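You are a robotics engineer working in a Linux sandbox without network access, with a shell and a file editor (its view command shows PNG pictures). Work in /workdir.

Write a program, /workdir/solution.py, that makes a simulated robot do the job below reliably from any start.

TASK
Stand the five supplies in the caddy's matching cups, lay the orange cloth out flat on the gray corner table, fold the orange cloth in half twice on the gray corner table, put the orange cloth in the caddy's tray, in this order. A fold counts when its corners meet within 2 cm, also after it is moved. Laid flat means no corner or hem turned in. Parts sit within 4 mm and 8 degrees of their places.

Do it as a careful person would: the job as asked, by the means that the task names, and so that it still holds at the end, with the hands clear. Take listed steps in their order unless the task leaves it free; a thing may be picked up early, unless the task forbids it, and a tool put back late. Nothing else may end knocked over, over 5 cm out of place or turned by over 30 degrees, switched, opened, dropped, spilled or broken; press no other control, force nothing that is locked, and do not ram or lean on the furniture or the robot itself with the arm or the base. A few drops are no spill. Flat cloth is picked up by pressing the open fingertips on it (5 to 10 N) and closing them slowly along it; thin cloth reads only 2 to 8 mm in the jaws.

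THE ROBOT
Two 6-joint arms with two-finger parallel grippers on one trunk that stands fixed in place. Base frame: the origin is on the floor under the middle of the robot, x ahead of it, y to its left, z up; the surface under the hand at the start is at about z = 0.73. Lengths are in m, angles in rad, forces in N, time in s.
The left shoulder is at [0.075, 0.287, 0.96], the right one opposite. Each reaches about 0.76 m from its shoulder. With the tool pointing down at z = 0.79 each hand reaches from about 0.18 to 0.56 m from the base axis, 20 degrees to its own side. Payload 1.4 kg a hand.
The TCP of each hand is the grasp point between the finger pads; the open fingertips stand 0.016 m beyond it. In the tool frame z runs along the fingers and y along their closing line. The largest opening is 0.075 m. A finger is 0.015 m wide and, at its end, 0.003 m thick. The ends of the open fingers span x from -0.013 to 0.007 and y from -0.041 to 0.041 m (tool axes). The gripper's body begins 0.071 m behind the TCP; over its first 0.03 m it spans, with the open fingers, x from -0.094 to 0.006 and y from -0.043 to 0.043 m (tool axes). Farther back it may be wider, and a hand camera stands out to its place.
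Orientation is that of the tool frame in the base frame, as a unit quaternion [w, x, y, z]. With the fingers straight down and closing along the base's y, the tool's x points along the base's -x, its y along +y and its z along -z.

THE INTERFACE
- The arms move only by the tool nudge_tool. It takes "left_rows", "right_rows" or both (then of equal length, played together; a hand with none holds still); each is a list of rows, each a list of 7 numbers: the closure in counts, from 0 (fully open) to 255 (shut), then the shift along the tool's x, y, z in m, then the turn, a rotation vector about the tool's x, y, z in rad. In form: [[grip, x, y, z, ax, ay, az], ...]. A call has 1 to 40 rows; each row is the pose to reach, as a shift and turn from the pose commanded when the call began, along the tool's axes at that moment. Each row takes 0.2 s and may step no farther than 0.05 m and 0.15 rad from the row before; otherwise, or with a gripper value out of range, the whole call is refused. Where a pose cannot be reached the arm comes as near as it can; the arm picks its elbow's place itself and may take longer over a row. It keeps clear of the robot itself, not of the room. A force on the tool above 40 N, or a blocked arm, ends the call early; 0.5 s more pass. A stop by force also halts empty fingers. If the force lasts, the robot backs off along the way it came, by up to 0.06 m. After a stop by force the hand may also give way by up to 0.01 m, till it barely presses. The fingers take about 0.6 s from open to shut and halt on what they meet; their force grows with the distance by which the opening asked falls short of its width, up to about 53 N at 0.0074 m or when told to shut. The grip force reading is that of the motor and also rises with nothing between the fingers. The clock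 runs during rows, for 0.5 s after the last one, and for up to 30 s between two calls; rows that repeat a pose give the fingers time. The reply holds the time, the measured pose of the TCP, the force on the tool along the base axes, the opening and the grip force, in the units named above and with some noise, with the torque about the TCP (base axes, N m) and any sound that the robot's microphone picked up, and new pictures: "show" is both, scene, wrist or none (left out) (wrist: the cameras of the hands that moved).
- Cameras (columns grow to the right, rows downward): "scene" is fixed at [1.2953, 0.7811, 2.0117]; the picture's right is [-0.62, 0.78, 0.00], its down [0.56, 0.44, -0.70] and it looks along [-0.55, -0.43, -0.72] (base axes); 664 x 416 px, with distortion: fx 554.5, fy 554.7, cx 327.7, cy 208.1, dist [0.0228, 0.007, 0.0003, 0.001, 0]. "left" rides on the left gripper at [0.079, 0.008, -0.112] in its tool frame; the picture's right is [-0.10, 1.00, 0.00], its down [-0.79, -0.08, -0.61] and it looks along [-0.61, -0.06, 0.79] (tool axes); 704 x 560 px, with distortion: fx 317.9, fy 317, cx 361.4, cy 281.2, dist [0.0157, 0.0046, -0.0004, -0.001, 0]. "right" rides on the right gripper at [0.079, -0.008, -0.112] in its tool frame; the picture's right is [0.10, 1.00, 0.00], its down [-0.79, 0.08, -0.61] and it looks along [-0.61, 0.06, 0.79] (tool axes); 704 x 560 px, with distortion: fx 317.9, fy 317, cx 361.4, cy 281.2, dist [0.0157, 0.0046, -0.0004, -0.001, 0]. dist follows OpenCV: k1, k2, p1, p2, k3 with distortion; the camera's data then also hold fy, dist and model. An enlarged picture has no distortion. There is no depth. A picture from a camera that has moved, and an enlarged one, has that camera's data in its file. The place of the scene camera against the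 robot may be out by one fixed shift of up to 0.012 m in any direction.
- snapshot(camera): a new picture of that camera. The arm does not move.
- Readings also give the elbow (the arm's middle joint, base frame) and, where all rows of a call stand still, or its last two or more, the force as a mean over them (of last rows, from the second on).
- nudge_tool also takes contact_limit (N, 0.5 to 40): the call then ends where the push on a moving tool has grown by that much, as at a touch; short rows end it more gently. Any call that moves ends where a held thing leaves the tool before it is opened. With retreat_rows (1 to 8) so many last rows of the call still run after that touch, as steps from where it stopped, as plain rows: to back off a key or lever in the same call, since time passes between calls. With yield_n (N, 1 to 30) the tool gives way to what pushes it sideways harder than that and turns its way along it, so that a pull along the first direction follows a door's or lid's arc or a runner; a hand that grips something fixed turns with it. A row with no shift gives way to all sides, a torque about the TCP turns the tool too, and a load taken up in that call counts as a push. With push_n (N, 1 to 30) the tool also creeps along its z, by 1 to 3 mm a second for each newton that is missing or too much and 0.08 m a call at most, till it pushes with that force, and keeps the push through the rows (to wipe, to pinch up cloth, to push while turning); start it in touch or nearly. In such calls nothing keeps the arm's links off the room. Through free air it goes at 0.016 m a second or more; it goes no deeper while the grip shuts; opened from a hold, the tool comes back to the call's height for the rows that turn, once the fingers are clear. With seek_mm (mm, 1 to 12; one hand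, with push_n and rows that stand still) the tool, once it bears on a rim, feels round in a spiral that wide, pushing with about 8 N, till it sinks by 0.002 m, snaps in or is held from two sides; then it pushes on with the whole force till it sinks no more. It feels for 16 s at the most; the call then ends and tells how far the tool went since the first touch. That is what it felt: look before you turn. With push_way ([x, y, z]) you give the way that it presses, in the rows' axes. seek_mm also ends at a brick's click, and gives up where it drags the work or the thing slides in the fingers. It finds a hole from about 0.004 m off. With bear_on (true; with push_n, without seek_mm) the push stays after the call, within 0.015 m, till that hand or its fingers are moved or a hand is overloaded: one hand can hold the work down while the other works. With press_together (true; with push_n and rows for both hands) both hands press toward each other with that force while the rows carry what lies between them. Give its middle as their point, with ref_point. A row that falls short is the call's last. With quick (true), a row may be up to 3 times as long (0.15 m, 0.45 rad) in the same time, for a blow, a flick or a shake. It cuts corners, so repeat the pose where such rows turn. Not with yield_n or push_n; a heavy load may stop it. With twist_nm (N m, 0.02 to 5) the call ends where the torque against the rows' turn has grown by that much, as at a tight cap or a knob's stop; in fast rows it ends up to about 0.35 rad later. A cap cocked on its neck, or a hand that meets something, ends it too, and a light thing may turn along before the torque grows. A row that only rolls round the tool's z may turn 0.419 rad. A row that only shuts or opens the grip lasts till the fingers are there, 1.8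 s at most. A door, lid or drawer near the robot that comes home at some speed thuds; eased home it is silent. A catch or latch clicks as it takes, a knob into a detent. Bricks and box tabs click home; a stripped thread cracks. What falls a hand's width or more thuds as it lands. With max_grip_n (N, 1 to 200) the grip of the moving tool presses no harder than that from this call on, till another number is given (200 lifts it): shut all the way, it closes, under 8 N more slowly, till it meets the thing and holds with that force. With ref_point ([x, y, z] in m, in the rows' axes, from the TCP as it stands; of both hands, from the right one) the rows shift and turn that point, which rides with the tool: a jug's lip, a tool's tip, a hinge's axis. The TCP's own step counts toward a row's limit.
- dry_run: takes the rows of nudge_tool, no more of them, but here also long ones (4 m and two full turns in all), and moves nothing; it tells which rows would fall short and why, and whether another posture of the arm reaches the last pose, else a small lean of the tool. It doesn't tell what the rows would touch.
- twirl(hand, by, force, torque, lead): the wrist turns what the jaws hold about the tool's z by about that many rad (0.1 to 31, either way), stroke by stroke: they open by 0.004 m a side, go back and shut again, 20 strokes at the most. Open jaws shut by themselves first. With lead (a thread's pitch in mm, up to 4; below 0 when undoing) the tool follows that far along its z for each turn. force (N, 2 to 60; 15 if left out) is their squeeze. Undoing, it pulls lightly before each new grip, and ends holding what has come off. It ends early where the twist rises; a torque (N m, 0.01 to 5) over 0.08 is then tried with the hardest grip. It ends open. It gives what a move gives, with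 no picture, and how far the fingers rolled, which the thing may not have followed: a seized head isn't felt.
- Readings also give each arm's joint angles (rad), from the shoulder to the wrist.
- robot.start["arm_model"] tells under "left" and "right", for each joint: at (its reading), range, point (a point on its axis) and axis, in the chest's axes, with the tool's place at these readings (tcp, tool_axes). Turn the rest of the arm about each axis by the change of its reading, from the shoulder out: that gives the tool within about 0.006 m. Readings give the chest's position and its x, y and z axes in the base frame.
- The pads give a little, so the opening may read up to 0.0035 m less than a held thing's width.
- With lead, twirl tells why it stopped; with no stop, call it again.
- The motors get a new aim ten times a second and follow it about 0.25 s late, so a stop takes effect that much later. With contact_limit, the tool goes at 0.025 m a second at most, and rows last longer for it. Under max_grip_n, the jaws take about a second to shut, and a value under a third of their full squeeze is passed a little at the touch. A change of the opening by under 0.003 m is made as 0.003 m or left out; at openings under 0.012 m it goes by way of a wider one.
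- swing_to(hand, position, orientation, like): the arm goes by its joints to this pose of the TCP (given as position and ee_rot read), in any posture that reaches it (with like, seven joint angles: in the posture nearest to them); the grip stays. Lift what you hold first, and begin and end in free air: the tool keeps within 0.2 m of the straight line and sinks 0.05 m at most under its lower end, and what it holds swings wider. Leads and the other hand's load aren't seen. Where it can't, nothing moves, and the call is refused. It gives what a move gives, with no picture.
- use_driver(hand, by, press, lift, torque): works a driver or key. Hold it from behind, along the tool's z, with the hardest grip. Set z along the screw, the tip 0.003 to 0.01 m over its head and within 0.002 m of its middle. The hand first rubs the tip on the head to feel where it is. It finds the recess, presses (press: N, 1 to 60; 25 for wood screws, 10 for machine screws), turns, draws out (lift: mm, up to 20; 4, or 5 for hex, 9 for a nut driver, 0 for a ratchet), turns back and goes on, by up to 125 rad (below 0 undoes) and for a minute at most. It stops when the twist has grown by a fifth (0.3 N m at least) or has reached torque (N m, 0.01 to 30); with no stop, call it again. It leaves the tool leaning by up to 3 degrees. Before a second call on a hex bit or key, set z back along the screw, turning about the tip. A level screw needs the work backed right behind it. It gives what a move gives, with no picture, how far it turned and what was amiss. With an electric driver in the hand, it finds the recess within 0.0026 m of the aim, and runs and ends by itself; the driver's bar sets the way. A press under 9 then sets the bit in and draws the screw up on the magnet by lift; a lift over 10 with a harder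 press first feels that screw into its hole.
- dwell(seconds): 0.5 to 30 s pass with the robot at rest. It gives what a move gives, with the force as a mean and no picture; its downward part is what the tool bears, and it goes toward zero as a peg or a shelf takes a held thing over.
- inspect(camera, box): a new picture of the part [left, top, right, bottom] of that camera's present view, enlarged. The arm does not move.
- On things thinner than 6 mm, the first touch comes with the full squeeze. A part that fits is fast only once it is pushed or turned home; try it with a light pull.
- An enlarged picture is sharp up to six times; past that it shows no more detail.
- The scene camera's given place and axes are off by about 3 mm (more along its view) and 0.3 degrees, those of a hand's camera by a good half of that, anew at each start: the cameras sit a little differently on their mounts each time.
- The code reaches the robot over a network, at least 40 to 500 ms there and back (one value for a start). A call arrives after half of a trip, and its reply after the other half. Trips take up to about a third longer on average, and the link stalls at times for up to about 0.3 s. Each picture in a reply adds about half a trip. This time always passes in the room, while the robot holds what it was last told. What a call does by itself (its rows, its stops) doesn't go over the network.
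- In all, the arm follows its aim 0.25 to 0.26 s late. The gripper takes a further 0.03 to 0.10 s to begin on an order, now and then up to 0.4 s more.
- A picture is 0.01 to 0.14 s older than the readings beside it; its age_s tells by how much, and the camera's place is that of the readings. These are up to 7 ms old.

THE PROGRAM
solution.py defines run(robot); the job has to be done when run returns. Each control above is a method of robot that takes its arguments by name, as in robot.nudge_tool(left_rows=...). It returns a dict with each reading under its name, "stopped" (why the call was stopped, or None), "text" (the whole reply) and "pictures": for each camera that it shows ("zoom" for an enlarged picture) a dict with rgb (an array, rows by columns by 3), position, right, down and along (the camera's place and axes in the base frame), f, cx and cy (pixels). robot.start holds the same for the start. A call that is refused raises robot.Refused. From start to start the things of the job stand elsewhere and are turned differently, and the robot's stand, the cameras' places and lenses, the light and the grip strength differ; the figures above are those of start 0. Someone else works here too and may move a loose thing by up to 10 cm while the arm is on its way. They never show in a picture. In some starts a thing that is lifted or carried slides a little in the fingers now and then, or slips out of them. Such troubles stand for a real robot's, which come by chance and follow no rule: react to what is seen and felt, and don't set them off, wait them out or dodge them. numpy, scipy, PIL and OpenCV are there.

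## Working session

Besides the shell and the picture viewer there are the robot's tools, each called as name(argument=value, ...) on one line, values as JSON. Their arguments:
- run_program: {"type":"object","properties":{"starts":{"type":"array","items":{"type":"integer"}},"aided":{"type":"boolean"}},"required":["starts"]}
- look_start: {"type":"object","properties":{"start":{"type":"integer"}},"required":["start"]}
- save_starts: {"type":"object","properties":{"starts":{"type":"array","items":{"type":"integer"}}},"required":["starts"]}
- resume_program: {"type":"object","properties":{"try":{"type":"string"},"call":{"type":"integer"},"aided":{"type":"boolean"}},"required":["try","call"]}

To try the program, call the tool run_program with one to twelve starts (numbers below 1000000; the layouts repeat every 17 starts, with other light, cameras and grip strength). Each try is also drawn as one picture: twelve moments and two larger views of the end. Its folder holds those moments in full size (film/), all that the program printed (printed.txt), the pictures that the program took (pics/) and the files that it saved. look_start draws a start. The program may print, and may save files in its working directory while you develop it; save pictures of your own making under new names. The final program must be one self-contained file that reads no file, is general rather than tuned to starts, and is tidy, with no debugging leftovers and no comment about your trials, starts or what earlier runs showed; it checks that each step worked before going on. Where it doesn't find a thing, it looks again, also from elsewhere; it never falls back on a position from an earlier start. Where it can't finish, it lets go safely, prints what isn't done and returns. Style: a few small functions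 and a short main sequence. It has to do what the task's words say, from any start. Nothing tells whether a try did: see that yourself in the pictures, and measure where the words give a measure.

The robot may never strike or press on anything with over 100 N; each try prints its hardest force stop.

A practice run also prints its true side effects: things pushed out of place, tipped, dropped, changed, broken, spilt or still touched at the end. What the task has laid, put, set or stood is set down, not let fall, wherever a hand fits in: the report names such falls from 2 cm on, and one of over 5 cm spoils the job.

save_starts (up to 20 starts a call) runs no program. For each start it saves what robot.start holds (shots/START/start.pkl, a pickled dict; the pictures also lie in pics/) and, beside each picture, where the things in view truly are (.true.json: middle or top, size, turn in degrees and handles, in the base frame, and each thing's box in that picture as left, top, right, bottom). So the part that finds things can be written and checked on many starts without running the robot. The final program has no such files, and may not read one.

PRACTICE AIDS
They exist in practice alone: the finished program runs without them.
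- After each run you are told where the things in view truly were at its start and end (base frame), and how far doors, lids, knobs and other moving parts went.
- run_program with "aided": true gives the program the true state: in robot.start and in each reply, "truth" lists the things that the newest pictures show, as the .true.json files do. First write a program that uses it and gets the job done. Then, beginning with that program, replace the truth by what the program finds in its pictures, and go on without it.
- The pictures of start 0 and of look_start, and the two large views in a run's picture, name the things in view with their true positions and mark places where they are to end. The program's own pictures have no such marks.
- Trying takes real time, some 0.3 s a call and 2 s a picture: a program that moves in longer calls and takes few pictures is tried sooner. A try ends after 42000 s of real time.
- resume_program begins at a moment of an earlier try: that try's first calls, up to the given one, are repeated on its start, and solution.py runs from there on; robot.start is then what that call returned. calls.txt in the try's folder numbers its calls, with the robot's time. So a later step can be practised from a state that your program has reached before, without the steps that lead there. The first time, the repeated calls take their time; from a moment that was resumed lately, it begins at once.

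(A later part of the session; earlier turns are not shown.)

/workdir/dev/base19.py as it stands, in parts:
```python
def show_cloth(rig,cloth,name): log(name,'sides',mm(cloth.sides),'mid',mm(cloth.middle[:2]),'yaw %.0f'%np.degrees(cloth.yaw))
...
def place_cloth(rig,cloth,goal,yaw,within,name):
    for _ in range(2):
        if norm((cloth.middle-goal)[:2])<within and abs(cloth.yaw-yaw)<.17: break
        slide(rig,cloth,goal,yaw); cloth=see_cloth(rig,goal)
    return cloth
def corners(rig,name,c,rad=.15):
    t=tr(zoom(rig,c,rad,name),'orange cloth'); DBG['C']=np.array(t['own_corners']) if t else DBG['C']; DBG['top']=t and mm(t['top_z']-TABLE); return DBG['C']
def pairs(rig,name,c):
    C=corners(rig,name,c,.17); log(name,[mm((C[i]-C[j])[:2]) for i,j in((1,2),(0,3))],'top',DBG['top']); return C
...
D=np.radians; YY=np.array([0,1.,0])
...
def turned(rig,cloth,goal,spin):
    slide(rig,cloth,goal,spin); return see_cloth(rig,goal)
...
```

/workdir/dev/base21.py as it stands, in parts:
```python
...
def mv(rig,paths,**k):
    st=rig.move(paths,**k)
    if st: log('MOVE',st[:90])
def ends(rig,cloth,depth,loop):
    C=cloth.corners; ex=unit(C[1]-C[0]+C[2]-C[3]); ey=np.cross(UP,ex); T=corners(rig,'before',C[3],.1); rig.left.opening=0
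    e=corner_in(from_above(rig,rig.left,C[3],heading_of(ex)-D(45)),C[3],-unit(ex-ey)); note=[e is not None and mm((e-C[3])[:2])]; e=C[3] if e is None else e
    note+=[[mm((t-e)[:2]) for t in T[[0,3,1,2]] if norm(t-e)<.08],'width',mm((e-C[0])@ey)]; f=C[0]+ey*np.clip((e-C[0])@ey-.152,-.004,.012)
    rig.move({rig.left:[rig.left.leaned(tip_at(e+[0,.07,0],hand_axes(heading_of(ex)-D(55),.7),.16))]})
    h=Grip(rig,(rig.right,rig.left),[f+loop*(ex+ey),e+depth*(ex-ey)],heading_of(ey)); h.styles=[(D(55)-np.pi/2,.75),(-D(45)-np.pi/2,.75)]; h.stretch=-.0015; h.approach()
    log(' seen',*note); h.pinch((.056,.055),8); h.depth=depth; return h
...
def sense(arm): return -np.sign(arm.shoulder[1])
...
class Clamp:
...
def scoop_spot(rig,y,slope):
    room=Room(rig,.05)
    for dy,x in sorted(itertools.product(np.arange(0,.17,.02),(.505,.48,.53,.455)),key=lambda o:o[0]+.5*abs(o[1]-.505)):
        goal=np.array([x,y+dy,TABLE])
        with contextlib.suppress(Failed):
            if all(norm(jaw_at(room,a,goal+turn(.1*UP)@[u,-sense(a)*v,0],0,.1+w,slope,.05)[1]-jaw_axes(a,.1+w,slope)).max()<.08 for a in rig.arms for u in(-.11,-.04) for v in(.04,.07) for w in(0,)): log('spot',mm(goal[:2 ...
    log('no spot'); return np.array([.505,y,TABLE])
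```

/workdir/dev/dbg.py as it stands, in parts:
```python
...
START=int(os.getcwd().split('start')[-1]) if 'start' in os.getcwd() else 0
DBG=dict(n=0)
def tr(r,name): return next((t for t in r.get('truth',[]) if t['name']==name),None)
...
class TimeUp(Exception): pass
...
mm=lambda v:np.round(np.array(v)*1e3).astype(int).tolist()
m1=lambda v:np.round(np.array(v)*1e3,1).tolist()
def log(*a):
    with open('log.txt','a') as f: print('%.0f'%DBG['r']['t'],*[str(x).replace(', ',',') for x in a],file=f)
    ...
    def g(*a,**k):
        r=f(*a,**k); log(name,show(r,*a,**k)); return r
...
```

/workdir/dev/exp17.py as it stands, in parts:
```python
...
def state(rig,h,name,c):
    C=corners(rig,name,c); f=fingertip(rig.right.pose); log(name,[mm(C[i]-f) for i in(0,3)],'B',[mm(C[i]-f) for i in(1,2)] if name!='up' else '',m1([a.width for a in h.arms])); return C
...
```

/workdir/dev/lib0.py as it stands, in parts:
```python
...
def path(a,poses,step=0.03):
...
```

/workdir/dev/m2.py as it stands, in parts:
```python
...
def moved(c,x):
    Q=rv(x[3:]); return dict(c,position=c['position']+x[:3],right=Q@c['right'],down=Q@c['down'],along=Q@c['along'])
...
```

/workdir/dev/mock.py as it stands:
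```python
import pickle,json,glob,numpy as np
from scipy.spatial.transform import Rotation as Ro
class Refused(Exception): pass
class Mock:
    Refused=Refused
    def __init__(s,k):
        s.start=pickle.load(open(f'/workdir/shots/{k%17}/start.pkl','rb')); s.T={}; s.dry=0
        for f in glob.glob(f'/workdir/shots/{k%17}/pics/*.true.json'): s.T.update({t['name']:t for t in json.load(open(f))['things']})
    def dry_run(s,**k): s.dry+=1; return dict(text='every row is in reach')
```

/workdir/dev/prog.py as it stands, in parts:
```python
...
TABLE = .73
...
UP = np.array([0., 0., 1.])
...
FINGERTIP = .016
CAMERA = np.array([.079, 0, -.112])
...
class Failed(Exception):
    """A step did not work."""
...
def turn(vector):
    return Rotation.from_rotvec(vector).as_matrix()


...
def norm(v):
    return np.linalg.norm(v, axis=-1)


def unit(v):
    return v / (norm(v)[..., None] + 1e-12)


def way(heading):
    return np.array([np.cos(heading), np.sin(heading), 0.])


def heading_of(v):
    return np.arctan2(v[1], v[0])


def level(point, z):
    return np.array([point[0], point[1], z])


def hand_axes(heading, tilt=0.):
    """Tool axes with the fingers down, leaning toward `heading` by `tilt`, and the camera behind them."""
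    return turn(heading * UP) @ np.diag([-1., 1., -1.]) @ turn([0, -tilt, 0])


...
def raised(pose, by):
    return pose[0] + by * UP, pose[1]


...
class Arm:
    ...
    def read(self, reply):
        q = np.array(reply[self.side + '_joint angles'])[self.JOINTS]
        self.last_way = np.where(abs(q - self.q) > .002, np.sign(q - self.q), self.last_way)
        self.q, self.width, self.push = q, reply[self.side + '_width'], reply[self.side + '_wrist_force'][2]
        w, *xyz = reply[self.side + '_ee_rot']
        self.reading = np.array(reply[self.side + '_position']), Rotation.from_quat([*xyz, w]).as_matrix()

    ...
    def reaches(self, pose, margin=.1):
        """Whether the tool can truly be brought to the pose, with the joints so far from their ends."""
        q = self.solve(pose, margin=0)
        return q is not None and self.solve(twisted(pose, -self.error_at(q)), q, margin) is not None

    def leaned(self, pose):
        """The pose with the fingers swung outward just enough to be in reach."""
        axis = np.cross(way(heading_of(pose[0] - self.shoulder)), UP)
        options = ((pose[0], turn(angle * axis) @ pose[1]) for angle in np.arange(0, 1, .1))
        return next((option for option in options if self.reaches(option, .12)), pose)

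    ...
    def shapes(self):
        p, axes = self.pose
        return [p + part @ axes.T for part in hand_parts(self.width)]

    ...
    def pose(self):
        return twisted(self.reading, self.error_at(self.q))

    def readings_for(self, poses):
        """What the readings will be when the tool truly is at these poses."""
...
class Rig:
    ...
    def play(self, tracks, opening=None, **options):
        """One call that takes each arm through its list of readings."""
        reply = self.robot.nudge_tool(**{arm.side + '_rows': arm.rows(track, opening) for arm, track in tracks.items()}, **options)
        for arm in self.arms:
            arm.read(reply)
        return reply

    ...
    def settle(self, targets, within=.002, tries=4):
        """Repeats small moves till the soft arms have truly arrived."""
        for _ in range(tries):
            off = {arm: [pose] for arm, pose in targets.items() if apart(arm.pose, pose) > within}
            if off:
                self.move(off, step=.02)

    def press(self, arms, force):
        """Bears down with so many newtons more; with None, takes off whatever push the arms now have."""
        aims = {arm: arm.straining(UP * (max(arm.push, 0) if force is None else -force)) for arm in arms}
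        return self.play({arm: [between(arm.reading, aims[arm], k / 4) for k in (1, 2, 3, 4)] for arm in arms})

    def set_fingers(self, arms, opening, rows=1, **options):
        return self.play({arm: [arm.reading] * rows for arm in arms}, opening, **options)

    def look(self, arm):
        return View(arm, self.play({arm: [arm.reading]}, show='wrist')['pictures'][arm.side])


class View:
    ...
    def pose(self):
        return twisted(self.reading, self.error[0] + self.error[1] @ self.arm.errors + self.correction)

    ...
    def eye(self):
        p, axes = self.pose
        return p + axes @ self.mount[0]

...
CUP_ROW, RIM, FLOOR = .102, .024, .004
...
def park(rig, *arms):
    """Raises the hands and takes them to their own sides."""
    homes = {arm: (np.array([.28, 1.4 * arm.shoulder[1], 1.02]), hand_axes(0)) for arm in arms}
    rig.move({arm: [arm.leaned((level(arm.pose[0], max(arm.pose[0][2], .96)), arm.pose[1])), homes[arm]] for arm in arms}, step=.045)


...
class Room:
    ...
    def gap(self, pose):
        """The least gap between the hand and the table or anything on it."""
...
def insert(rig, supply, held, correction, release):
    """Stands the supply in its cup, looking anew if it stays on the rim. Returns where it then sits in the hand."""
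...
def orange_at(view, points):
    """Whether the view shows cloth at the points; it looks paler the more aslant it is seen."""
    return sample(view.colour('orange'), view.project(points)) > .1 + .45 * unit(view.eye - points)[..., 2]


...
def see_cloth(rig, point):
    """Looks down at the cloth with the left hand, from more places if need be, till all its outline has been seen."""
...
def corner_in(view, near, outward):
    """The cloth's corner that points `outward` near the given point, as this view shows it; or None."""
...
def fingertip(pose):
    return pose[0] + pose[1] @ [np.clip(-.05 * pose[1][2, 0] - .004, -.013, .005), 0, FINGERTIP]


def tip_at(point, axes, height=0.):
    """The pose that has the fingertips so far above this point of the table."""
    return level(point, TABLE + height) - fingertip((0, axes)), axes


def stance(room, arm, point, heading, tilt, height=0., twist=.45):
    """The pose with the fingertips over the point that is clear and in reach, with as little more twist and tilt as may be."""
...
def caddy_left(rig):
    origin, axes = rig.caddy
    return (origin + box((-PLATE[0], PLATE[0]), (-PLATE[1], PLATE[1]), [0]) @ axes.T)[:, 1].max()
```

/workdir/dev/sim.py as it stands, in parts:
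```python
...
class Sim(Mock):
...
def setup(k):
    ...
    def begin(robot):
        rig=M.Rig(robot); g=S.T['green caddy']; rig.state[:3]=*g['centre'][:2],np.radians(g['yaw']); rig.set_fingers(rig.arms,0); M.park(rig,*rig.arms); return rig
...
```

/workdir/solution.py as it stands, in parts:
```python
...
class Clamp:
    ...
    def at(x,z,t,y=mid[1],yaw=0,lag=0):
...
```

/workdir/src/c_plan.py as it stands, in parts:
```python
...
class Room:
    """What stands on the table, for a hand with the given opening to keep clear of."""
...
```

View /workdir/dev/s2.png

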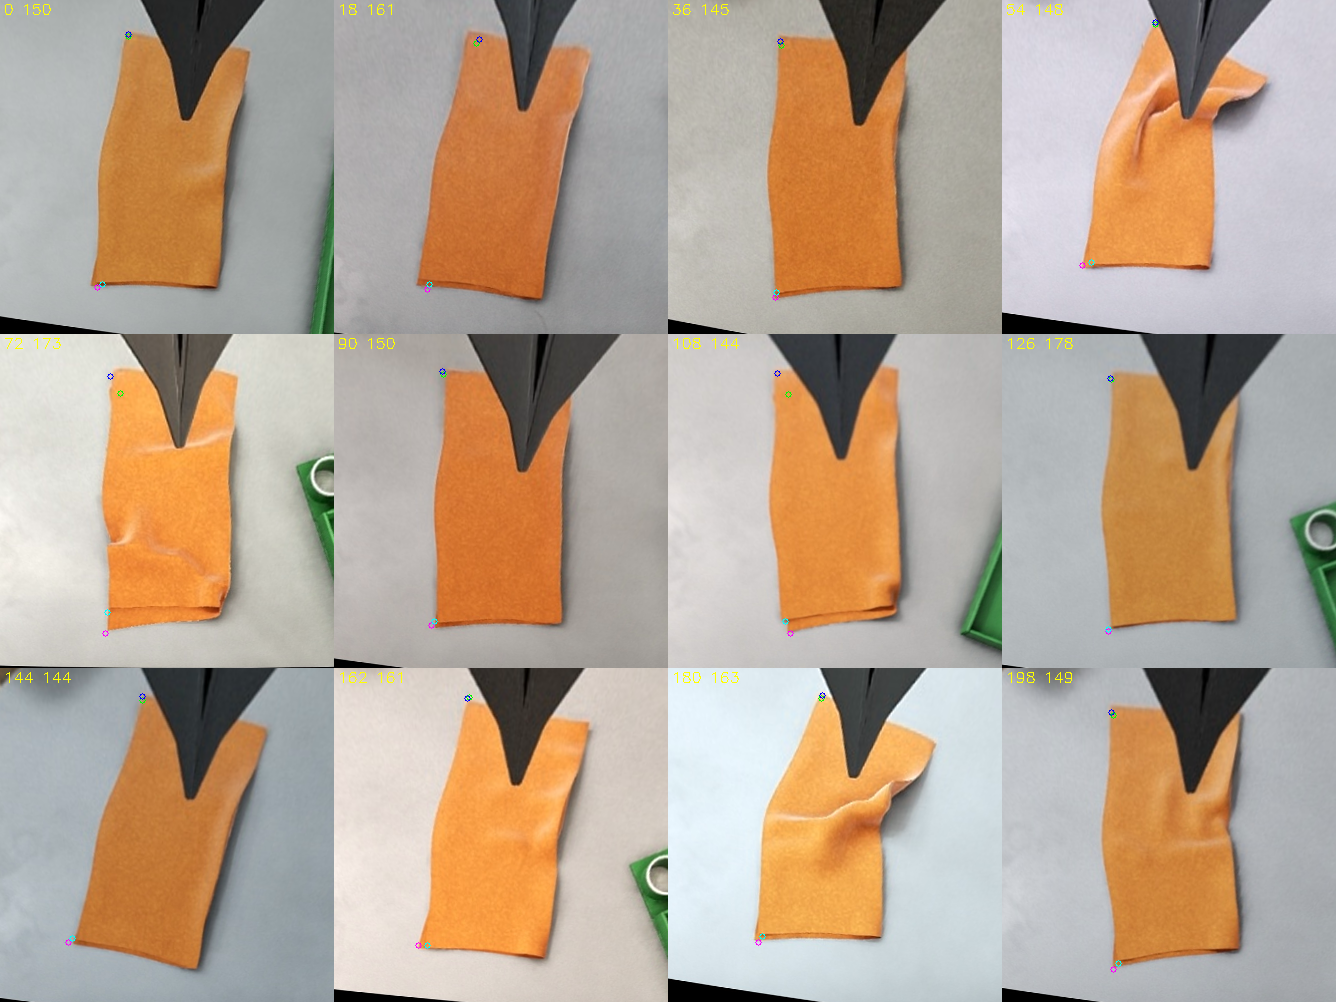

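```bash
cd /workdir; cat src/c_plan.py | head -60; cat > dev/z6.py <<'E'
import sys; sys.path.insert(0,'/workdir/dev')
from sim import *
for k in range(17):
    M,S=setup(k); rig=M.begin(S)
    for s in rig.supplies: s.done=True
    room=M.Room(rig,.04); o,a=rig.caddy; T=S.T; tb=[t for n,t in T.items() if 'table' in n]; out=[]
    for x,yaw in((.41,0),(.38,0),(.39,-.26),(.45,0)):
        ok=[]
        for y in np.arange(.02,.25,.01):
            try: p=M.stance(room,rig.right,np.array([x,y,.73]),np.pi/2+yaw,.3,0,0); ok.append((round(y*100),round(np.degrees(np.arcsin(-p[1][2,0])))))
            except M.Failed: pass
        out.append((ok[:1],ok[-1:]))
    print(k,o[:2].round(2),round(np.degrees(rig.state[2])),'left %.3f'%M.caddy_left(rig),'cloth',np.round(T['orange cloth']['centre'][:2],2),out)
E
python dev/z6.py
```

```text
# ---------------------------------------------------------------- planning the grips

def in_hand(pose, place):
    return np.r_[(place[:3] - pose[0]) @ pose[1], place[3:] @ pose[1]]


def in_room(pose, held):
    return np.r_[pose[0] + pose[1] @ held[:3], pose[1] @ held[3:]]


def holding(place, held, spin):
    """The hand's pose when a supply that sits at `held` in the tool frame is at `place`, spun so far about its axis."""
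    axes = body_axes(place) @ turn(spin * UP) @ frame_of(held[3:], [0, 1, 0]).T
    return place[:3] - axes @ held[:3], axes


def holdings(place, held):
    """The ways to hold it there: all round if it stands, else from above."""
    if place[5] > .9:
        return [holding(place, held, spin) for spin in np.arange(24) * np.pi / 12]
    return [min((holding(place, held, spin) for spin in (0, np.pi)), key=lambda pose: pose[1][2, 2])]


class Room:
    """What stands on the table, for a hand with the given opening to keep clear of."""

    def __init__(self, rig, opening, besides=None):
        (origin, axes), (x, y) = rig.caddy, PLATE
        corners = np.array([(-x, -y), (x, -y), (x, TRAY_END), (-x, TRAY_END), (-x, -y), (-x, CUP_ROW), (x, CUP_ROW)])
        walls = np.concatenate([np.linspace(corners[k], corners[k + 1], 30) for k in (0, 1, 2, 3, 5)])
        self.supplies = [s.surface(s.in_cup(rig.caddy) if s.done else s.place) for s in rig.supplies
                         if s is not besides and (s.done or s.place is not None)]
        self.points = np.concatenate([rig.soft, origin + np.c_[walls, np.full(len(walls), RIM - .004)] @ axes.T, *self.supplies])
        self.give = .02 * (np.arange(len(self.points)) < len(rig.soft))
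        parts = hand_parts(opening)
        self.faces = [np.unique(ConvexHull(part).equations.round(5), axis=0) for part in parts]
        self.corners = np.concatenate(parts[2:])

    def gap(self, pose):
        """The least gap between the hand and the table or anything on it."""
        p, axes = pose
        near = norm(self.points - p) < .25
        local = np.c_[(self.points[near] - p) @ axes, np.ones(near.sum())].T
        gaps = [((faces @ local).max(0) + self.give[near]).min(initial=1) for faces in self.faces]
        return min(*gaps, p[2] + (self.corners @ axes[2]).min() - TABLE - .008)


class Planner:
    """Chooses how the right hand takes one supply and where it sets it down, clear of everything else."""

    def __init__(self, rig, supply):
        self.rig, self.supply, self.opening = rig, supply, 2 * supply.radius + .016
        self.room, (origin, axes) = Room(rig, self.opening, supply), rig.caddy
        spots = origin + np.array([(0, -.035, 0), (-.04, -.045, 0), (.04, -.045, 0), (0, 0, 0), (0, -.07, 0)]) @ axes.T
        self.spots = [spot for spot in spots if all(norm((other - spot)[:, :2]).min() > .06 for other in self.room.supplies)]

    def cost(self, pose):
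        p, axes = pose
0 [ 0.38 -0.14] -97 left -0.021 cloth [0.55 0.38] [([(2, 17)], [(24, 45)]), ([(2, 17)], [(24, 37)]), ([(2, 17)], [(24, 37)]), ([(6, 17)], [(21, 45)])]
1 [ 0.44 -0.2 ] -76 left -0.068 cloth [0.56 0.34] [([(2, 17)], [(24, 45)]), ([(2, 17)], [(24, 37)]), ([(2, 17)], [(24, 37)]), ([(2, 17)], [(21, 45)])]
2 [ 0.37 -0.24] -72 left -0.097 cloth [0.48 0.28] [([(2, 17)], [(24, 45)]), ([(2, 17)], [(24, 37)]), ([(2, 17)], [(24, 37)]), ([(2, 17)], [(21, 45)])]
3 [ 0.33 -0.23] -78 left -0.101 cloth [0.44 0.26] [([(2, 17)], [(24, 45)]), ([(2, 17)], [(24, 37)]), ([(2, 17)], [(24, 37)]), ([(2, 17)], [(21, 45)])]
4 [ 0.43 -0.08] -71 left 0.068 cloth [0.57 0.34] [([(6, 17)], [(24, 45)]), ([(5, 17)], [(24, 37)]), ([(6, 17)], [(24, 37)]), ([(9, 17)], [(21, 45)])]
5 [ 0.37 -0.17] -87 left -0.058 cloth [0.47 0.31] [([(2, 17)], [(24, 45)]), ([(2, 17)], [(24, 37)]), ([(2, 17)], [(24, 37)]), ([(6, 17)], [(21, 45)])]
6 [ 0.41 -0.08] -111 left 0.072 cloth [0.58 0.32] [([(7, 17)], [(24, 45)]), ([(2, 45)], [(24, 37)]), ([(2, 37)], [(24, 37)]), ([(6, 17)], [(21, 45)])]
7 [ 0.37 -0.12] -70 left 0.029 cloth [0.46 0.32] [([(16, 25)], [(24, 45)]), ([(5, 17)], [(24, 37)]), ([(6, 17)], [(24, 37)]), ([(18, 37)], [(21, 45)])]
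8 [ 0.35 -0.2 ] -96 left -0.074 cloth [0.53 0.3 ] [([(2, 17)], [(24, 45)]), ([(2, 17)], [(24, 37)]), ([(2, 17)], [(24, 37)]), ([(2, 17)], [(21, 45)])]
9 [ 0.37 -0.13] -68 left 0.021 cloth [0.55 0.34] [([(14, 21)], [(24, 45)]), ([(4, 17)], [(24, 37)]), ([(6, 17)], [(24, 37)]), ([(17, 37)], [(21, 45)])]
10 [ 0.38 -0.24] -94 left -0.119 cloth [0.47 0.35] [([(2, 17)], [(24, 45)]), ([(2, 17)], [(24, 37)]), ([(2, 17)], [(24, 37)]), ([(2, 17)], [(21, 45)])]
11 [ 0.32 -0.19] -94 left -0.071 cloth [0.44 0.3 ] [([(4, 17)], [(24, 45)]), ([(2, 17)], [(24, 37)]), ([(2, 17)], [(24, 37)]), ([(4, 17)], [(21, 45)])]
12 [ 0.46 -0.19] -77 left -0.051 cloth [0.53 0.31] [([(2, 17)], [(24, 45)]), ([(2, 17)], [(24, 37)]), ([(2, 17)], [(24, 37)]), ([(2, 17)], [(21, 45)])]
13 [ 0.37 -0.28] -89 left -0.176 cloth [0.54 0.25] [([(2, 17)], [(24, 45)]), ([(2, 17)], [(24, 37)]), ([(2, 17)], [(24, 37)]), ([(2, 17)], [(21, 45)])]
14 [ 0.35 -0.22] -102 left -0.083 cloth [0.54 0.28] [([(2, 17)], [(24, 45)]), ([(2, 17)], [(24, 37)]), ([(2, 17)], [(24, 37)]), ([(2, 17)], [(21, 45)])]
15 [ 0.42 -0.18] -91 left -0.072 cloth [0.52 0.39] [([(2, 17)], [(24, 45)]), ([(2, 17)], [(24, 37)]), ([(2, 17)], [(24, 37)]), ([(2, 17)], [(21, 45)])]
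16 [ 0.48 -0.14] -84 left -0.016 cloth [0.54 0.4 ] [([(2, 17)], [(24, 45)]), ([(2, 17)], [(24, 37)]), ([(2, 17)], [(24, 37)]), ([(2, 17)], [(21, 45)])]
```

```bash
cd /workdir; for s in runs/030_start*; do echo == $s; grep -E "MOVE|laid|tray|no jaw|hang|spot" $s/log.txt | cut -c1-150; done; for s in 18 54; do T=$(grep MOVE runs/030_start$s/log.txt | tail -1| cut -d' ' -f1); awk -v T=$T '$2>T-14 && $2<T+3' runs/030_start$s/trace.txt | sed 's/_rows//g; s/ F\[[^]]*\]//g' | cut -c1-420; echo; done
```

```text
== runs/030_start0
225 spot [505,175] 0
294  hang 60 70 [2.9,2.1] [[6,-17,-145],[2,-16,-129],[28,-15,-127],[-8,-146,37]]
300  laid 40 40
311 relaid =218 [[51,44,1],[15,23,1],[34,50,21],[-98,-115,16]] top 44
396  hang 70 70 [2.3,3.2] [[17,5,-138],[-1,-7,-108],[42,0,-114],[-12,-150,30]]
403  laid 64 58
414 tray =227 [[61,32,14],[31,25,5],[42,30,37],[-132,-89,19]] top 39
== runs/030_start108
220 spot [505,240] 0
288  hang 45 45 [4.1,11.6] [[1,-11,-133],[-5,-42,-139],[18,4,-108],[25,12,-91]]
295  laid 47 47
305 relaid =45 [[10,4,1],[10,-22,1],[-2,8,9],[-18,10,18]] top 30
373 MOVE stopped in row 8 (left hand): the force on the tool passed its limit at 40 N (the readings
387  hang 45 45 [3.7,2.0] [[9,-26,-145],[-3,-52,-147],[23,-28,-136],[35,-17,-113]]
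394  laid 58 58
405 tray =35 [[4,3,30],[-6,-20,26],[3,2,32],[-3,16,24]] top 34
== runs/030_start126
255 spot [505,233] 40
345  hang 44 45 [4.3,4.6] [[17,4,-93],[22,-25,-115],[30,14,-117],[36,18,-100]]
353  laid 47 47
366 relaid =38 [[-21,-1,1],[6,-25,1],[13,14,2],[4,12,11]] top 26
455 MOVE stopped in row 9 (left hand): the force on the tool passed its limit at 40 N (the readings
473  hang 45 45 [1.2,3.5] [[18,-12,-119],[20,-29,-128],[32,5,-132],[37,6,-118]]
== runs/030_start144
213 spot [505,175] 0
285  hang 45 45 [3.0,4.2] [[7,8,-132],[1,0,-123],[26,20,-123],[35,26,-108]]
291  laid 40 40
302 relaid =27 [[8,-5,1],[-11,-10,1],[8,4,14],[-4,10,18]] top 27
369  hang 45 45 [3.8,4.2] [[23,16,-118],[17,4,-111],[39,21,-111],[43,29,-96]]
375  laid 72 58
386 tray =27 [[6,-5,6],[-5,-13,5],[4,6,18],[-4,11,19]] top 22
== runs/030_start162
== runs/030_start18
240 spot [505,175] 0
316  hang 64 70 [3.5,3.2] [[7,-12,-138],[1,-20,-133],[22,-25,-128],[16,-20,-124]]
324  laid 40 40
335 relaid =16 [[5,7,1],[-3,-5,1],[2,1,13],[-3,-2,12]] top 43
429  hang 70 68 [3.5,4.1] [[35,-3,-99],[31,-17,-96],[60,-17,-83],[56,-8,-80]]
435 MOVE fell short
436  laid 58 58
440 MOVE fell short
448 tray =32 [[6,3,12],[-5,-18,5],[2,2,16],[-4,13,15]] top 42
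== runs/030_start180
236 spot [505,175] 0
282 MOVE stopped in row 5 (right hand): the force on the tool passed its limit at 40 N (the reading
306 MOVE stopped in row 8 (left hand): the force on the tool passed its limit at 40 N (the readings
319  hang 45 45 [0.0,0.0] [[-6,19,-150],[-13,10,-151],[4,3,-143],[-2,1,-139]]
327  laid 40 40
339 relaid =16 [[2,6,2],[-4,-4,1],[4,1,14],[-4,-2,14]] top 28
372 MOVE stopped in row 7 (right hand): the force on the tool passed its limit at 40 N (the reading
398 MOVE stopped in row 8 (left hand): the force on the tool passed its limit at 40 N (the readings
416  hang 45 45 [2.4,0.0] [[20,-39,-178],[9,-51,-167],[49,-27,-162],[43,-27,-162]]
423  laid 64 58
435 tray =43 [[-11,3,24],[-15,-19,14],[17,6,23],[10,10,34]] top 57
== runs/030_start198
218 spot [505,175] 0
257 MOVE stopped in row 9 (right hand): the force on the tool passed its limit at 40 N (the reading
290  hang 45 45 [3.2,3.2] [[14,-7,-134],[5,-21,-132],[29,-16,-153],[29,4,-126]]
297  laid 40 44
307 relaid =53 [[-2,5,1],[-22,-22,1],[25,3,5],[0,16,6]] top 25
338 MOVE stopped in row 9 (right hand): the force on the tool passed its limit at 40 N (the reading
360 MOVE stopped in row 9 (left hand): the force on the tool passed its limit at 40 N (the readings
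376  hang 45 45 [2.8,2.4] [[15,25,-129],[3,-4,-119],[37,14,-153],[37,32,-124]]
383  laid 76 64
393 tray =56 [[-3,4,7],[-26,-11,10],[27,-6,29],[3,12,29]] top 48
== runs/030_start36
229 spot [530,175] 0
300  hang 60 70 [0.8,3.9] [[0,-21,-131],[0,-27,-120],[17,-35,-153],[16,-37,-144]]
306  laid 40 40
317 relaid =111 [[-52,4,1],[-55,-3,3],[56,-2,6],[49,1,7]] top 24
405  hang 70 70 [0.0,3.9] [[4,8,-122],[2,8,-106],[27,-17,-148],[27,-9,-139]]
413  laid 84 64
423 tray =62 [[-9,11,12],[-30,1,5],[20,-8,40],[19,-5,43]] top 43
== runs/030_start54
248 spot [505,175] 0
287 MOVE stopped in row 6 (right hand): the force on the tool passed its limit at 40 N (the reading
309 MOVE stopped in row 9 (left hand): the force on the tool passed its limit at 47 N (the readings
320  hang 60 70 [0.9,0.0] [[19,8,-156],[9,2,-157],[4,13,-137],[3,6,-140]]
327  laid 40 40
337 relaid =24 [[10,2,2],[1,-5,1],[-5,5,21],[-5,-2,18]] top 32
367 MOVE stopped in row 6 (right hand): the force on the tool passed its limit at 42 N (the reading
388 MOVE stopped in row 9 (left hand): the force on the tool passed its limit at 45 N (the readings
404  hang 70 70 [0.0,0.0] [[196,423,-190],[187,417,-191],[181,427,-171],[181,420,-174]]
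411  laid 84 72
416 MOVE fell short
421 tray =24 [[10,1,2],[1,-5,1],[-5,5,21],[-5,-2,18]] top 32
== runs/030_start72
257 spot [505,230] 0
304 MOVE stopped in row 7 (right hand): the force on the tool passed its limit at 40 N (the reading
329 MOVE stopped in row 8 (left hand): the force on the tool passed its limit at 46 N (the readings
344  hang 48 70 [2.1,2.1] [[16,22,-153],[2,-21,-144],[35,8,-141],[28,12,-128]]
352  laid 47 47
365 relaid =63 [[11,19,1],[-16,-39,1],[9,9,16],[-6,11,13]] top 27
400 MOVE stopped in row 9 (right hand): the force on the tool passed its limit at 40 N (the reading
426 MOVE stopped in row 7 (left hand): the force on the tool passed its limit at 40 N (the readings
444  hang 70 70 [2.6,0.0] [[-12,-13,-169],[-4,-75,-149],[15,-20,-173],[-2,-30,-168]]
453  laid 58 58
464 tray =70 [[-3,20,24],[-1,-49,12],[6,12,43],[-3,16,25]] top 54
== runs/030_start90
234 spot [505,175] 0
275 MOVE stopped in row 7 (right hand): the force on the tool passed its limit at 40 N (the reading
297 MOVE stopped in row 8 (left hand): the force on the tool passed its limit at 40 N (the readings
309  hang 60 70 [1.7,0.0] [[-43,-56,-156],[-40,-71,-156],[-40,-40,-152],[-64,-50,-156]]
315  laid 47 47
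326 relaid =43 [[6,-3,2],[5,-19,1],[16,10,6],[-25,12,1]] top 57
378 MOVE stopped in row 6 (right hand): the force on the tool passed its limit at 40 N (the reading
415  hang 70 70 [2.0,2.2] [[-13,23,-132],[-13,3,-121],[26,41,-143],[16,61,-104]]
422  laid 64 64
434 tray =70 [[5,-6,5],[-1,-40,5],[12,16,16],[-17,30,5]] top 46
205 426.7 {'right': 26, 'left': 26} | l [ 0.5   -0.034  0.943] q[ 0.62  0.69  1.18  0.65  1.28 -0.9 ] w0.0041 | r [ 0.517 -0.172  0.932] q[ 0.14  0.44  1.54  0.79  0.96 -1.5 ] w0.0035 
206 428.6 {'right': 6, 'left': 6} | l [ 0.5   -0.129  0.922] q[ 0.76  1.2   0.3   1.04  1.35 -0.84] w0.0041 | r [ 0.501 -0.271  0.932] q[-0.1   0.39  1.6   0.91  0.9  -1.73] w0.0035 
207 429.8 {'show': 'wrist', 'right': 1} | r [ 0.501 -0.271  0.932] q[-0.1   0.39  1.6   0.91  0.9  -1.73] w0.0035 
208 430.8 {'show': 'wrist', 'left': 1} | l [ 0.502 -0.135  0.921] q[ 0.77  1.21  0.3   1.02  1.35 -0.84] w0.0041 
209 435.1 {'right': 17, 'left': 17} | l [ 0.356 -0.143  0.782] q[ 1.05  0.81  1.76 -0.21  1.64 -0.72] w0.0041 | r [ 0.385 -0.277  0.785] q[-0.19  0.28  2.7  -0.34  0.84 -1.87] w0.0035 
210 436.3 {'right': 2, 'left': 2} | l [ 0.357 -0.148  0.769] q[ 1.05  0.86  1.76 -0.28  1.65 -0.72] w0.0041 | r [ 0.392 -0.279  0.78 ] q[-0.19  0.34  2.72 -0.48  0.84 -1.9 ] w0.0035 
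211 438.0 {'right': 3, 'left': 3} | l [ 0.36  -0.136  0.762] q[ 1.04  0.86  1.73 -0.19  1.65 -0.74] w0.0343 | r [ 0.399 -0.285  0.779] q[-0.19  0.35  2.68 -0.41  0.86 -1.88] w0.034 
212 440.3 {'right': 8, 'left': 8} | l [ 0.345 -0.143  0.78 ] q[ 1.07  0.8   1.78 -0.22  1.67 -0.72] w0.034 | r [ 0.333 -0.272  0.781] q[-0.21  0.16  2.76 -0.09  0.82 -1.84] w0.034 
213 442.1 {'right': 5, 'left': 5} | l [ 0.336 -0.141  0.906] q[ 1.09  0.52  1.69  0.17  1.67 -0.71] w0.034 | r [ 0.32  -0.273  0.906] q[-0.24 -0.33  2.5   0.7   0.8  -1.86] w0.034 

213 404.4 {'right': 10, 'left': 10} | l [ 0.39  -0.167  0.938] q[ 0.97  0.73  1.13  0.58  1.45 -0.72] w0.0 | r [ 0.39  -0.307  0.936] q[-0.23  0.06  2.02  0.91  0.93 -1.83] w0.0 ['stops so far: 4, the hardest at 47 N']
214 405.3 {'show': 'wrist', 'right': 1} | r [ 0.39  -0.307  0.936] q[-0.23  0.06  2.02  0.91  0.93 -1.83] w0.0 ['stops so far: 4, the hardest at 47 N']
215 406.1 {'show': 'wrist', 'left': 1} | l [ 0.39  -0.167  0.939] q[ 0.97  0.73  1.13  0.58  1.45 -0.72] w0.0 ['stops so far: 4, the hardest at 47 N']
216 410.5 {'right': 18, 'left': 18} | l [ 0.243 -0.167  0.764] q[ 1.25  0.77  1.8  -0.1   1.61 -0.49] w0.0 | r [ 0.25  -0.306  0.765] q[-0.36  0.24  2.65  0.42  0.98 -2.  ] w0.0 ['stops so far: 4, the hardest at 47 N']
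217 411.4 {'right': 1, 'left': 1} | l [ 0.241 -0.168  0.755] q[ 1.25  0.79  1.79 -0.1   1.6  -0.49] w0.0 | r [ 0.25  -0.309  0.756] q[-0.36  0.29  2.64  0.39  1.   -1.98] w0.0 ['stops so far: 4, the hardest at 47 N']
218 412.7 {'right': 3, 'left': 3} | l [ 0.256 -0.171  0.762] q[ 1.22  0.8   1.75 -0.09  1.58 -0.5 ] w0.0344 | r [ 0.269 -0.313  0.758] q[-0.34  0.31  2.58  0.4   1.   -1.96] w0.0341 ['stops so far: 4, the hardest at 47 N']
219 414.7 {'right': 8, 'left': 8} | l [ 0.239 -0.169  0.765] q[ 1.26  0.77  1.78 -0.06  1.6  -0.48] w0.0344 | r [ 0.245 -0.308  0.772] q[-0.36  0.2   2.64  0.49  1.   -1.99] w0.0341 ["left hand out of reach, approached as far as the arm can: row 7 (row 7: the arm would meet the robot's body; short by 0.003 m and 0.0 rad)", 'stops so far: 4, the hardest at 47 N']
220 415.8 {'right': 5, 'left': 5} | l [ 0.239 -0.169  0.767] q[ 1.26  0.76  1.78 -0.06  1.6  -0.48] w0.0344 | r [ 0.236 -0.307  0.793] q[-0.38  0.09  2.65  0.61  1.   -2.  ] w0.0341 ["left hand out of reach, approached as far as the arm can: row 1 (row 1: the arm would meet the robot's body; short by 0.018 m and 0.0 rad)", 'stops so far: 4, the hardest at 47 N']
221 417.9 {'right': 7, 'left': 7} | l [ 0.262 -0.12   0.932] q[1.12 0.6  1.24 0.92 1.63 0.14] w0.0344 | r [ 0.263 -0.358  0.929] q[-0.38 -0.24  2.24  1.05  1.22 -1.23] w0.0341 ['stops so far: 4, the hardest at 47 N']
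```

```bash
cd /workdir; cat > dev/base23.py <<'E'
def flat_axes(yaw,slope,swing,s): return turn(yaw*UP)@turn([0,slope,0])@turn(s*swing*UP)@np.array([[0,0,1],[-s,0,0],[0,-s,0]])
def flat_tip(s,opening): return np.array([.005,s*(opening/2+.003),FINGERTIP])
def flat_at(room,arm,point,height,yaw,slope,swing,s,opening=.002):
    for ds,more in sorted(itertools.product((0,.1,-.1,.2,-.2,.3),np.arange(-.91,.92,.07)),key=lambda o:3*abs(o[0])+abs(o[1])):
        if not .5<slope+more<1.65: continue
        axes=flat_axes(yaw,slope+more,swing+ds,s); pose=level(point,TABLE+height)-axes@flat_tip(s,opening),axes; x,_,z=(pose[0]+np.array([CAMERA,[0,0,-.15]])@axes.T).T
        if ((x>.205)|(z>.9)).all() and room.gap(raised(pose,.003))>0 and arm.reaches(pose,.05): DBG['g'+arm.side[0]]=round(np.degrees(slope+more)),round(np.degrees(swing+ds)); return pose
    log('no flat pose',arm.side,mm(point[:2]),mm(height)); raise Failed('flat')
def truth_now(): 
    t=tr(DBG['r'],'orange cloth'); return np.array(t['own_corners']) if t else None
def edge_spot(view,ends,out,inset):
    ahead=unit(ends[1]-ends[0]); e=[corner_in(view,c,unit(out+k*ahead)) for c,k in zip(ends,(-1,1))]; seen=all(c is not None for c in e); e=e if seen else ends
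    mid=level((e[0]+e[1])/2,TABLE+.003); ahead=unit(level(e[1]-e[0],0)); out=unit(out-(out@ahead)*ahead); u=np.r_[-.045:-.024:.005,.025:.046:.005]
    grid=mid+u[:,None,None]*ahead+np.arange(-.04,.05,.001)[:,None]*out; edge=np.median(orange_at(view,grid).sum(1))*.001-.04
    DBG['note'].append((mm(norm(e[0]-e[1])) if seen else None,mm(edge))); return mid+(np.clip(edge,-.03,.03)-inset)*out
class Fold:
    def __init__(s,rig,cloth,n):
        s.rig,s.n,s.arms,s.room=rig,n,(rig.right,rig.left),Room(rig,.05); C=cloth.corners; s.ahead=unit(C[1]-C[0]+C[2]-C[3]); v=np.cross(UP,s.ahead); s.yaw=heading_of(s.ahead)
        s.ends,s.outs=((C[0],C[1]),(C[3],C[2])),(-v,v); s.senses=(1,1 if n==1 else -1); s.insets=(.018,.018) if n==1 else(.021,.019); s.tilts=(.3,.3) if n==1 else(.6,.6)
        s.spots=[(a+b)/2-.018*o for (a,b),o in zip(s.ends,s.outs)]; s.axes=[s.stand(i,s.spots[i],0,.01)[1] for i in(0,1)]; s.drawn=0
    def stand(s,i,point,height,twist):
        for t in twist,.16,.46,1.2:
            with contextlib.suppress(Failed): return stance(s.room,s.arms[i],point,s.yaw+s.senses[i]*np.pi/2,s.tilts[i],height,t)
        raise Failed('stand')
    def move(s,stops,**k): mv(s.rig,dict(zip(s.arms,map(list,zip(*stops)))),**k)
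    def hover(s,heights,I=(0,1)):
        for i in I: s.arms[i].opening=.04
        mv(s.rig,{s.arms[i]:[s.stand(i,s.spots[i]-.08*s.axes[i][:,2],h,.01) for h in heights] for i in I},step=.04)
    def aim(s,i):
        DBG['note']=[]; (a,b),d=s.ends[i],s.drawn*s.ahead; s.spots[i]=edge_spot(s.rig.look(s.arms[i]),(a+d,b-d),s.outs[i],s.insets[i]); return DBG['note'][0]
    def nip(s,I,opening,force):
        rig=s.rig; arms=[s.arms[i] for i in I]; note=[s.aim(i) for i in I]; above=lambda h:{s.arms[i]:tip_at(s.spots[i],s.axes[i],h) for i in I}; go=lambda hs,**k:mv(rig,{a:[above(h)[a] for h in hs] for a in arms},**k)
        for a in arms: a.opening=opening
        go((.035,.018),step=.02); rig.settle(above(.014),.0025,4); go((0,),step=.004)
        for _ in range(3):
            rig.press(arms,force); note+=[[round(a.push) for a in arms],[mm((fingertip(s.arms[i].pose)-level(s.spots[i],TABLE))@turn(s.yaw*UP)) for i in I]]
            r=rig.set_fingers(arms,0,1,max_grip_n=25); note.append(m1([a.width for a in arms]))
            if not r['stopped']: rig.press(arms,-force); break
            note.append('STOP')
            for a in arms: a.opening=max(a.width-.004,0)
        rig.set_fingers(arms,0,2,max_grip_n=200); s.drawn=.012; rig.look(s.arms[1]); T=truth_now(); rig.look(s.arms[0]); T=truth_now() if T is None else T
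        s.moved=((T-s.T0)@turn(s.yaw*UP))[[1,2,0,3] if s.n==1 else [0,1,3,2]]; log(' nip',''.join('RL'[i] for i in I),mm(opening),*note,'drawn',mm(s.moved[:,0]),mm(s.moved[:,1]))
    def rise(s,i,height):
        a=s.arms[i]; target=tip_at(fingertip(a.pose),s.axes[i],height); mv(s.rig,{a:[target]},step=.012); s.rig.settle({a:target},.005,1)
    def good(s):
        total=s.moved[[0,2],0]-s.moved[[1,3],0]; return (total>.024).all() and (total<.056).all()
    def undo(s,opening):
        rig=s.rig; rig.press(s.arms,8); rig.set_fingers(s.arms,opening+.004,8); rig.press(s.arms,-8); s.move([[raised(a.pose,.035) for a in s.arms]],step=.012); s.drawn=0; s.hover((.07,))
        rig.look(s.arms[0]); T=truth_now(); log(' undone',mm((T-s.T0)@s.ahead))
    def pinch(s,tries):
        s.hover((.19,.07)); s.rig.look(s.arms[0]); s.T0=truth_now(); log(' tilts',[round(np.degrees(np.arcsin(-a[2,0]))) for a in s.axes],'twist',[round(np.degrees(np.arcsin(a[:,0]@s.ahead))) for a in s.axes],'yaw %.0f'%np.degrees(s.yaw),mm(s.spots[0][:2]))
        for count,(mode,first,second) in enumerate(tries):
            if mode=='S': s.nip((0,1),first,8)
            else:
                i=int(mode=='C'); s.nip((i,),first,8)
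                if mode=='B': s.rise(0,.03)
                s.nip((1-i,),second,6)
            if s.good() or count==len(tries)-1: break
            if mode=='B': s.rise(0,0)
            s.undo(first)
    def poses(s,m,z,w,slope):
        return [flat_at(s.room,a,m+k*(s.span/2-.0005)*way(w+np.pi/2),z,w+s.twist,slope,sw,e) for a,k,sw,e in zip(s.arms,(-1,1),s.swings,s.senses)]
    def state(s,name,c,rad):
        if s.n==2: return show(s.rig,name,c)
        T=corners(s.rig,name,c,rad); log(name,[mm(T[i]-T[j]) for i,j in((1,2),(0,3))],'top',DBG['top'])
    def lay(s,end,w,slope,steep):
        rig=s.rig; tips=[fingertip(a.pose) for a in s.arms]; s.span=norm((tips[1]-tips[0])[:2]); mid=np.mean(tips,0); yaw=heading_of(tips[1]-tips[0])-np.pi/2; s.twist=0; s.room=Room(rig,.02)
        s.swings=[np.arcsin(-ax[2,0]) for ax in s.axes]; X=s.X=way(w); length=.143; hang=.178; start=end+(length+.035)*X; at=s.poses
        s.move([at(mid,.09,yaw,D(85)),at(mid,hang,yaw,D(75))]+[at(mid+t*(start-mid),hang,yaw+t*(w-yaw),D(75)+t*(steep-D(75))) for t in(.33,.67,1,1)],step=.025)
        log(' hang',DBG['gr'],DBG['gl'],'span',mm(s.span),m1([a.width for a in s.arms])); s.state('hang%d'%s.n,level(start,TABLE+.08),.2); [rig.look(a) for a in s.arms]
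        s.move([at(end+t*length*X,.01+t*(length-.024),w,slope+t*(steep-slope)) for t in(1,.57,.14,0)],step=.015); rig.settle(dict(zip(s.arms,at(end,.004,w,slope))),.004,1); s.tips=[fingertip(a.pose) for a in s.arms]
        if s.n==2: log(' low',DBG['gr'],DBG['gl']); s.state('held2',end+.07*X,.2)
    def let_go(s,w,back,rise):
        rig=s.rig; now=[(a.pose[0]+a.pose[1]@flat_tip(e,a.width),a.pose[1],e) for a,e in zip(s.arms,s.senses)]; out=lambda d,w:[(p+d*(rise*UP-s.X)-ax@flat_tip(e,w),ax) for p,ax,e in now]
        rig.play({a:a.readings_for([out(0,w*k/3)[i] for k in(1,2,3)]) for i,a in enumerate(s.arms)},w); s.move([[a.leaned(p) for a,p in zip(s.arms,out(back,w))]],step=.005)
        s.move([[a.leaned((a.pose[0]+up*UP,turn(t*YY)@a.pose[1])) for a in s.arms] for up,t in((.02,0),(.11,.3))],step=.03)
        if s.n==2: s.move([[a.leaned((level(a.pose[0],.93)+[.03,-.05*sense(a),0],hand_axes(sense(a)*.9,.4))) for a in s.arms]],step=.04)
        park(rig,*s.arms); s.state('fold%d'%s.n,np.mean(s.tips,0)+.07*s.X,.17)
def drape(rig,cloth,n,tries,end,w,slope,release):
    f=Fold(rig,cloth,n); f.pinch(tries); f.lay(end,w,D(slope),D(55)); f.let_go(*release); f.ends=[p+.145*way(0) for p in f.tips]; return f
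ORDER=(3,0,1,2)
def show(rig,name,c,R=np.eye(3)):
    C=corners(rig,name,c,.125); m=C.mean(0); m[2]=TABLE; log(name,'=%d/%d'%tuple(1e3*max(norm((a-b)[:n]) for a in C for b in C) for n in(3,2)),[mm((C[i]-m)@R) for i in ORDER],'top',DBG['top']); return C
def to_strip(rig,tries):
    for s in rig.supplies: s.done=True
    cloth=see_cloth(rig,[.5,.33]); y0=max(caddy_left(rig)+.06,.085)
    cloth=place_cloth(rig,cloth,np.array([.40,y0+.135,TABLE]),-.15,.03,'slid'); park(rig,rig.left)
    drape(rig,cloth,1,tries,np.array([.385,y0+.14,TABLE]),0,40,(.024,.025,.3))
    cloth=see_cloth(rig,[.45,y0+.14]); show_cloth(rig,cloth,'one'); spin=D(86)-cloth.yaw; arm=.079*way(cloth.yaw+np.pi/2); goal=cloth.middle-arm+turn(spin*UP)@arm
    cloth=turned(rig,cloth,goal,D(86)); show_cloth(rig,cloth,'turned')
    if cloth.sides[0]<cloth.sides[1]: raise Failed('not turned')
    goal=np.array([.38,y0+.06,TABLE])
    if not(-.25<cloth.yaw<.1 and -.025<cloth.middle[0]-goal[0]<.035 and -.015<cloth.middle[1]-goal[1]<.035): cloth=turned(rig,cloth,goal,-.05); show_cloth(rig,cloth,'turned')
    park(rig,rig.left); pairs(rig,'strip',goal); return cloth,y0
E
cat > dev/exp23.py <<'E'
def run_cloth(robot,k):
    rig=begin(robot); one=(('A',.04,.046),('S',.04,.04))[k%4==3]; two=(('A',.04,.046),('B',.04,.046),('C',.044,.046))[k%3]; slope=(40,32)[k//3%2]; inplace=k//6==0
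    log('one',one[0],'two',two[0],'slope',slope,'inplace',inplace)
    cloth,y0=to_strip(rig,[one,('A',.046,.05)]); end=np.array([.395,y0+.065,TABLE])
    drape(rig,cloth,2,[two,('A',.057,.057),('C',.075,.075)],end,0,slope,(.024,.03,.15))
    cloth=see_cloth(rig,end+[.07,0,0]); show_cloth(rig,cloth,'packet'); o,a=rig.caddy
    if not inplace: cloth=place_cloth(rig,cloth,scoop_spot(rig,y0+.075,D(37)),.1,.03,'')
    c=Clamp(rig,cloth,D(37),.024,.02,200,2,'a'); w=heading_of(a[:,1]); w=min(w,max(.03,w-.2))
    c.lay(o+a@[0,-.035,0]-.068*way(w),w,FLOOR,.015,D(55),D(52)); c.let_go(.6); show(rig,'tray',o+a@[0,-.035,0])
def run(robot):
    DBG['cap']=430
    try: run_cloth(robot,START//17)
    except (TimeUp,Failed) as e: print('ended',repr(e))
E
cat > dev/x13.py <<'E'
import sys; sys.path.insert(0,'/workdir/dev')
from sim import *
from scipy.optimize import linprog
from scipy.spatial import ConvexHull
def depth(A,B):
    E=np.r_[ConvexHull(A).equations,ConvexHull(B).equations]; r=linprog([0,0,0,1],A_ub=np.c_[E[:,:3],-np.ones(len(E))],b_ub=-E[:,3],bounds=[(None,None)]*4); return 2*r.x[3]
for k in map(int,sys.argv[1:]):
    M,S=setup(k); G=[]; Z=.732; mv=M.mv
    def m(rig,paths,**kw):
        for i in range(len(list(paths.values())[0])):
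            mv(rig,{a:[p[i]] for a,p in paths.items()},**kw); a,b=[x.shapes() for x in rig.arms]
            if M.norm(rig.left.pose[0]-rig.right.pose[0])<.25: G.append((*min((round(1e3*depth(p,q)),i,j) for i,p in enumerate(a) for j,q in enumerate(b) if min(i,j)>1),round(S.r["t"])))
    M.mv=m
    def c(rig,name,c,rad=0):
        M.DBG['top']=0; return np.array([[.45,S.poly[:,1].max(),Z]]*4)
    M.corners=c; M.truth_now=lambda:S.poly*1; M.Fold.good=lambda s:True; M.run(S); L=open('log.txt').read().split('\n'); print(k%17,round(S.r['t']),L[-2].split()[1],S.short[:2],[g for g in G if g[0]<8],*[' '.join(l.split()[1:5]) for l in L if any(w in l for w in('spot','scoop',' hang ',' laid ',' low','tilts'))],[l for l in L if 'no ' in l or 'MOVE' in l],flush=True)
E
sh dev/mk.sh; cat dev/prog.py dev/dbg.py dev/sup.py dev/base19.py dev/base21.py dev/base23.py dev/exp23.py > solution.py; python dev/lint.py solution.py; (timeout 500 python dev/x13.py 0 18 36 54 72 90 > /tmp/a.txt 2>&1 &  timeout 500 python dev/x13.py 108 126 144 162 180 198 > /tmp/b.txt 2>&1; wait); cat /tmp/a.txt /tmp/b.txt | cut -c1-520
```

```text
0 230 tray [('left', [0.365, 0.209, 0.764], 144)] [] tilts [17,17] twist [0,0] hang (51,17) (55,17) span tilts [34,34] twist [0,0] hang (55,34) (55,34) span low (40,34) (40,34) scoop r 37 h scoop l 37 h hang 55 55 [2.0,2.0] laid 64 52 []
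1 231 tray [('left', [0.365, 0.209, 0.764], 144)] [] tilts [17,17] twist [0,0] hang (51,17) (55,17) span tilts [34,34] twist [0,0] hang (55,34) (55,34) span low (40,34) (40,34) scoop r 37 h scoop l 37 h hang 55 55 [2.0,2.0] laid 52 52 []
2 233 tray [('left', [0.365, 0.209, 0.764], 145)] [(3, 2, 2, 222), (6, 2, 2, 226), (6, 2, 2, 226), (6, 2, 2, 228)] tilts [17,17] twist [0,0] hang (51,17) (55,17) span tilts [34,34] twist [0,0] hang (55,34) (55,34) span low (40,34) (40,34) scoop r 37 h scoop l 37 h hang 55 55 [2.0,2.0] laid 80 60 []
3 227 tray [('left', [0.365, 0.209, 0.764], 138)] [] tilts [17,17] twist [0,0] hang (51,17) (55,17) span tilts [34,34] twist [0,0] hang (55,34) (55,34) span low (36,34) (40,34) scoop r 37 h scoop l 37 h hang 55 55 [2.0,2.0] laid 84 72 []
4 230 tray [] [] tilts [17,17] twist [0,0] hang (43,17) (55,17) span tilts [34,34] twist [0,0] hang (55,34) (55,34) span low (36,34) (40,34) scoop r 37 h scoop l 37 h hang 55 55 [2.0,2.0] laid 52 52 []
5 229 tray [('left', [0.365, 0.209, 0.764], 142)] [] tilts [17,17] twist [0,0] hang (51,17) (55,17) span tilts [34,34] twist [0,0] hang (55,34) (55,34) span low (36,34) (40,34) scoop r 37 h scoop l 37 h hang 55 55 [2.0,2.0] laid 64 56 []
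6 246 tray [] [] tilts [17,17] twist [0,0] hang (43,17) (55,17) span tilts [34,34] twist [0,0] hang (55,34) (55,34) span low (40,34) (40,34) spot [505,207] 0 scoop r 37 h scoop l 37 h hang 55 55 [2.0,2.0] laid 52 52 []
7 241 tray [('left', [0.365, 0.213, 0.763], 136)] [] tilts [17,17] twist [0,0] hang (51,17) (55,17) span tilts [34,34] twist [0,0] hang (55,34) (55,34) span low (40,34) (40,34) spot [505,244] 80 scoop r 37 h scoop l 37 h hang 55 55 [2.0,2.0] laid 60 64 []
8 246 tray [('left', [0.365, 0.209, 0.764], 141)] [] tilts [17,17] twist [0,0] hang (51,17) (55,17) span tilts [34,34] twist [0,0] hang (55,34) (55,34) span low (40,34) (40,34) spot [505,160] 0 scoop r 37 h scoop l 37 h hang 55 55 [2.0,2.0] laid 72 52 []
9 247 tray [('left', [0.365, 0.209, 0.764], 141)] [] tilts [17,17] twist [0,0] hang (51,17) (55,17) span tilts [34,34] twist [0,0] hang (55,34) (55,34) span low (36,34) (40,34) spot [505,240] 80 scoop r 37 h scoop l 37 h hang 55 55 [2.0,2.0] laid 56 64 []
10 249 tray [('left', [0.365, 0.209, 0.764], 143)] [] tilts [17,17] twist [0,0] hang (51,17) (55,17) span tilts [34,34] twist [0,0] hang (55,34) (55,34) span low (36,34) (40,34) spot [505,160] 0 scoop r 37 h scoop l 37 h hang 55 55 [2.0,2.0] laid 60 52 []
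11 242 tray [('left', [0.365, 0.209, 0.764], 138)] [] tilts [17,17] twist [0,0] hang (51,17) (55,17) span tilts [34,34] twist [0,0] hang (55,34) (55,34) span low (36,34) (40,34) spot [505,160] 0 scoop r 37 h scoop l 37 h hang 55 55 [2.0,2.0] laid 80 68 []
```

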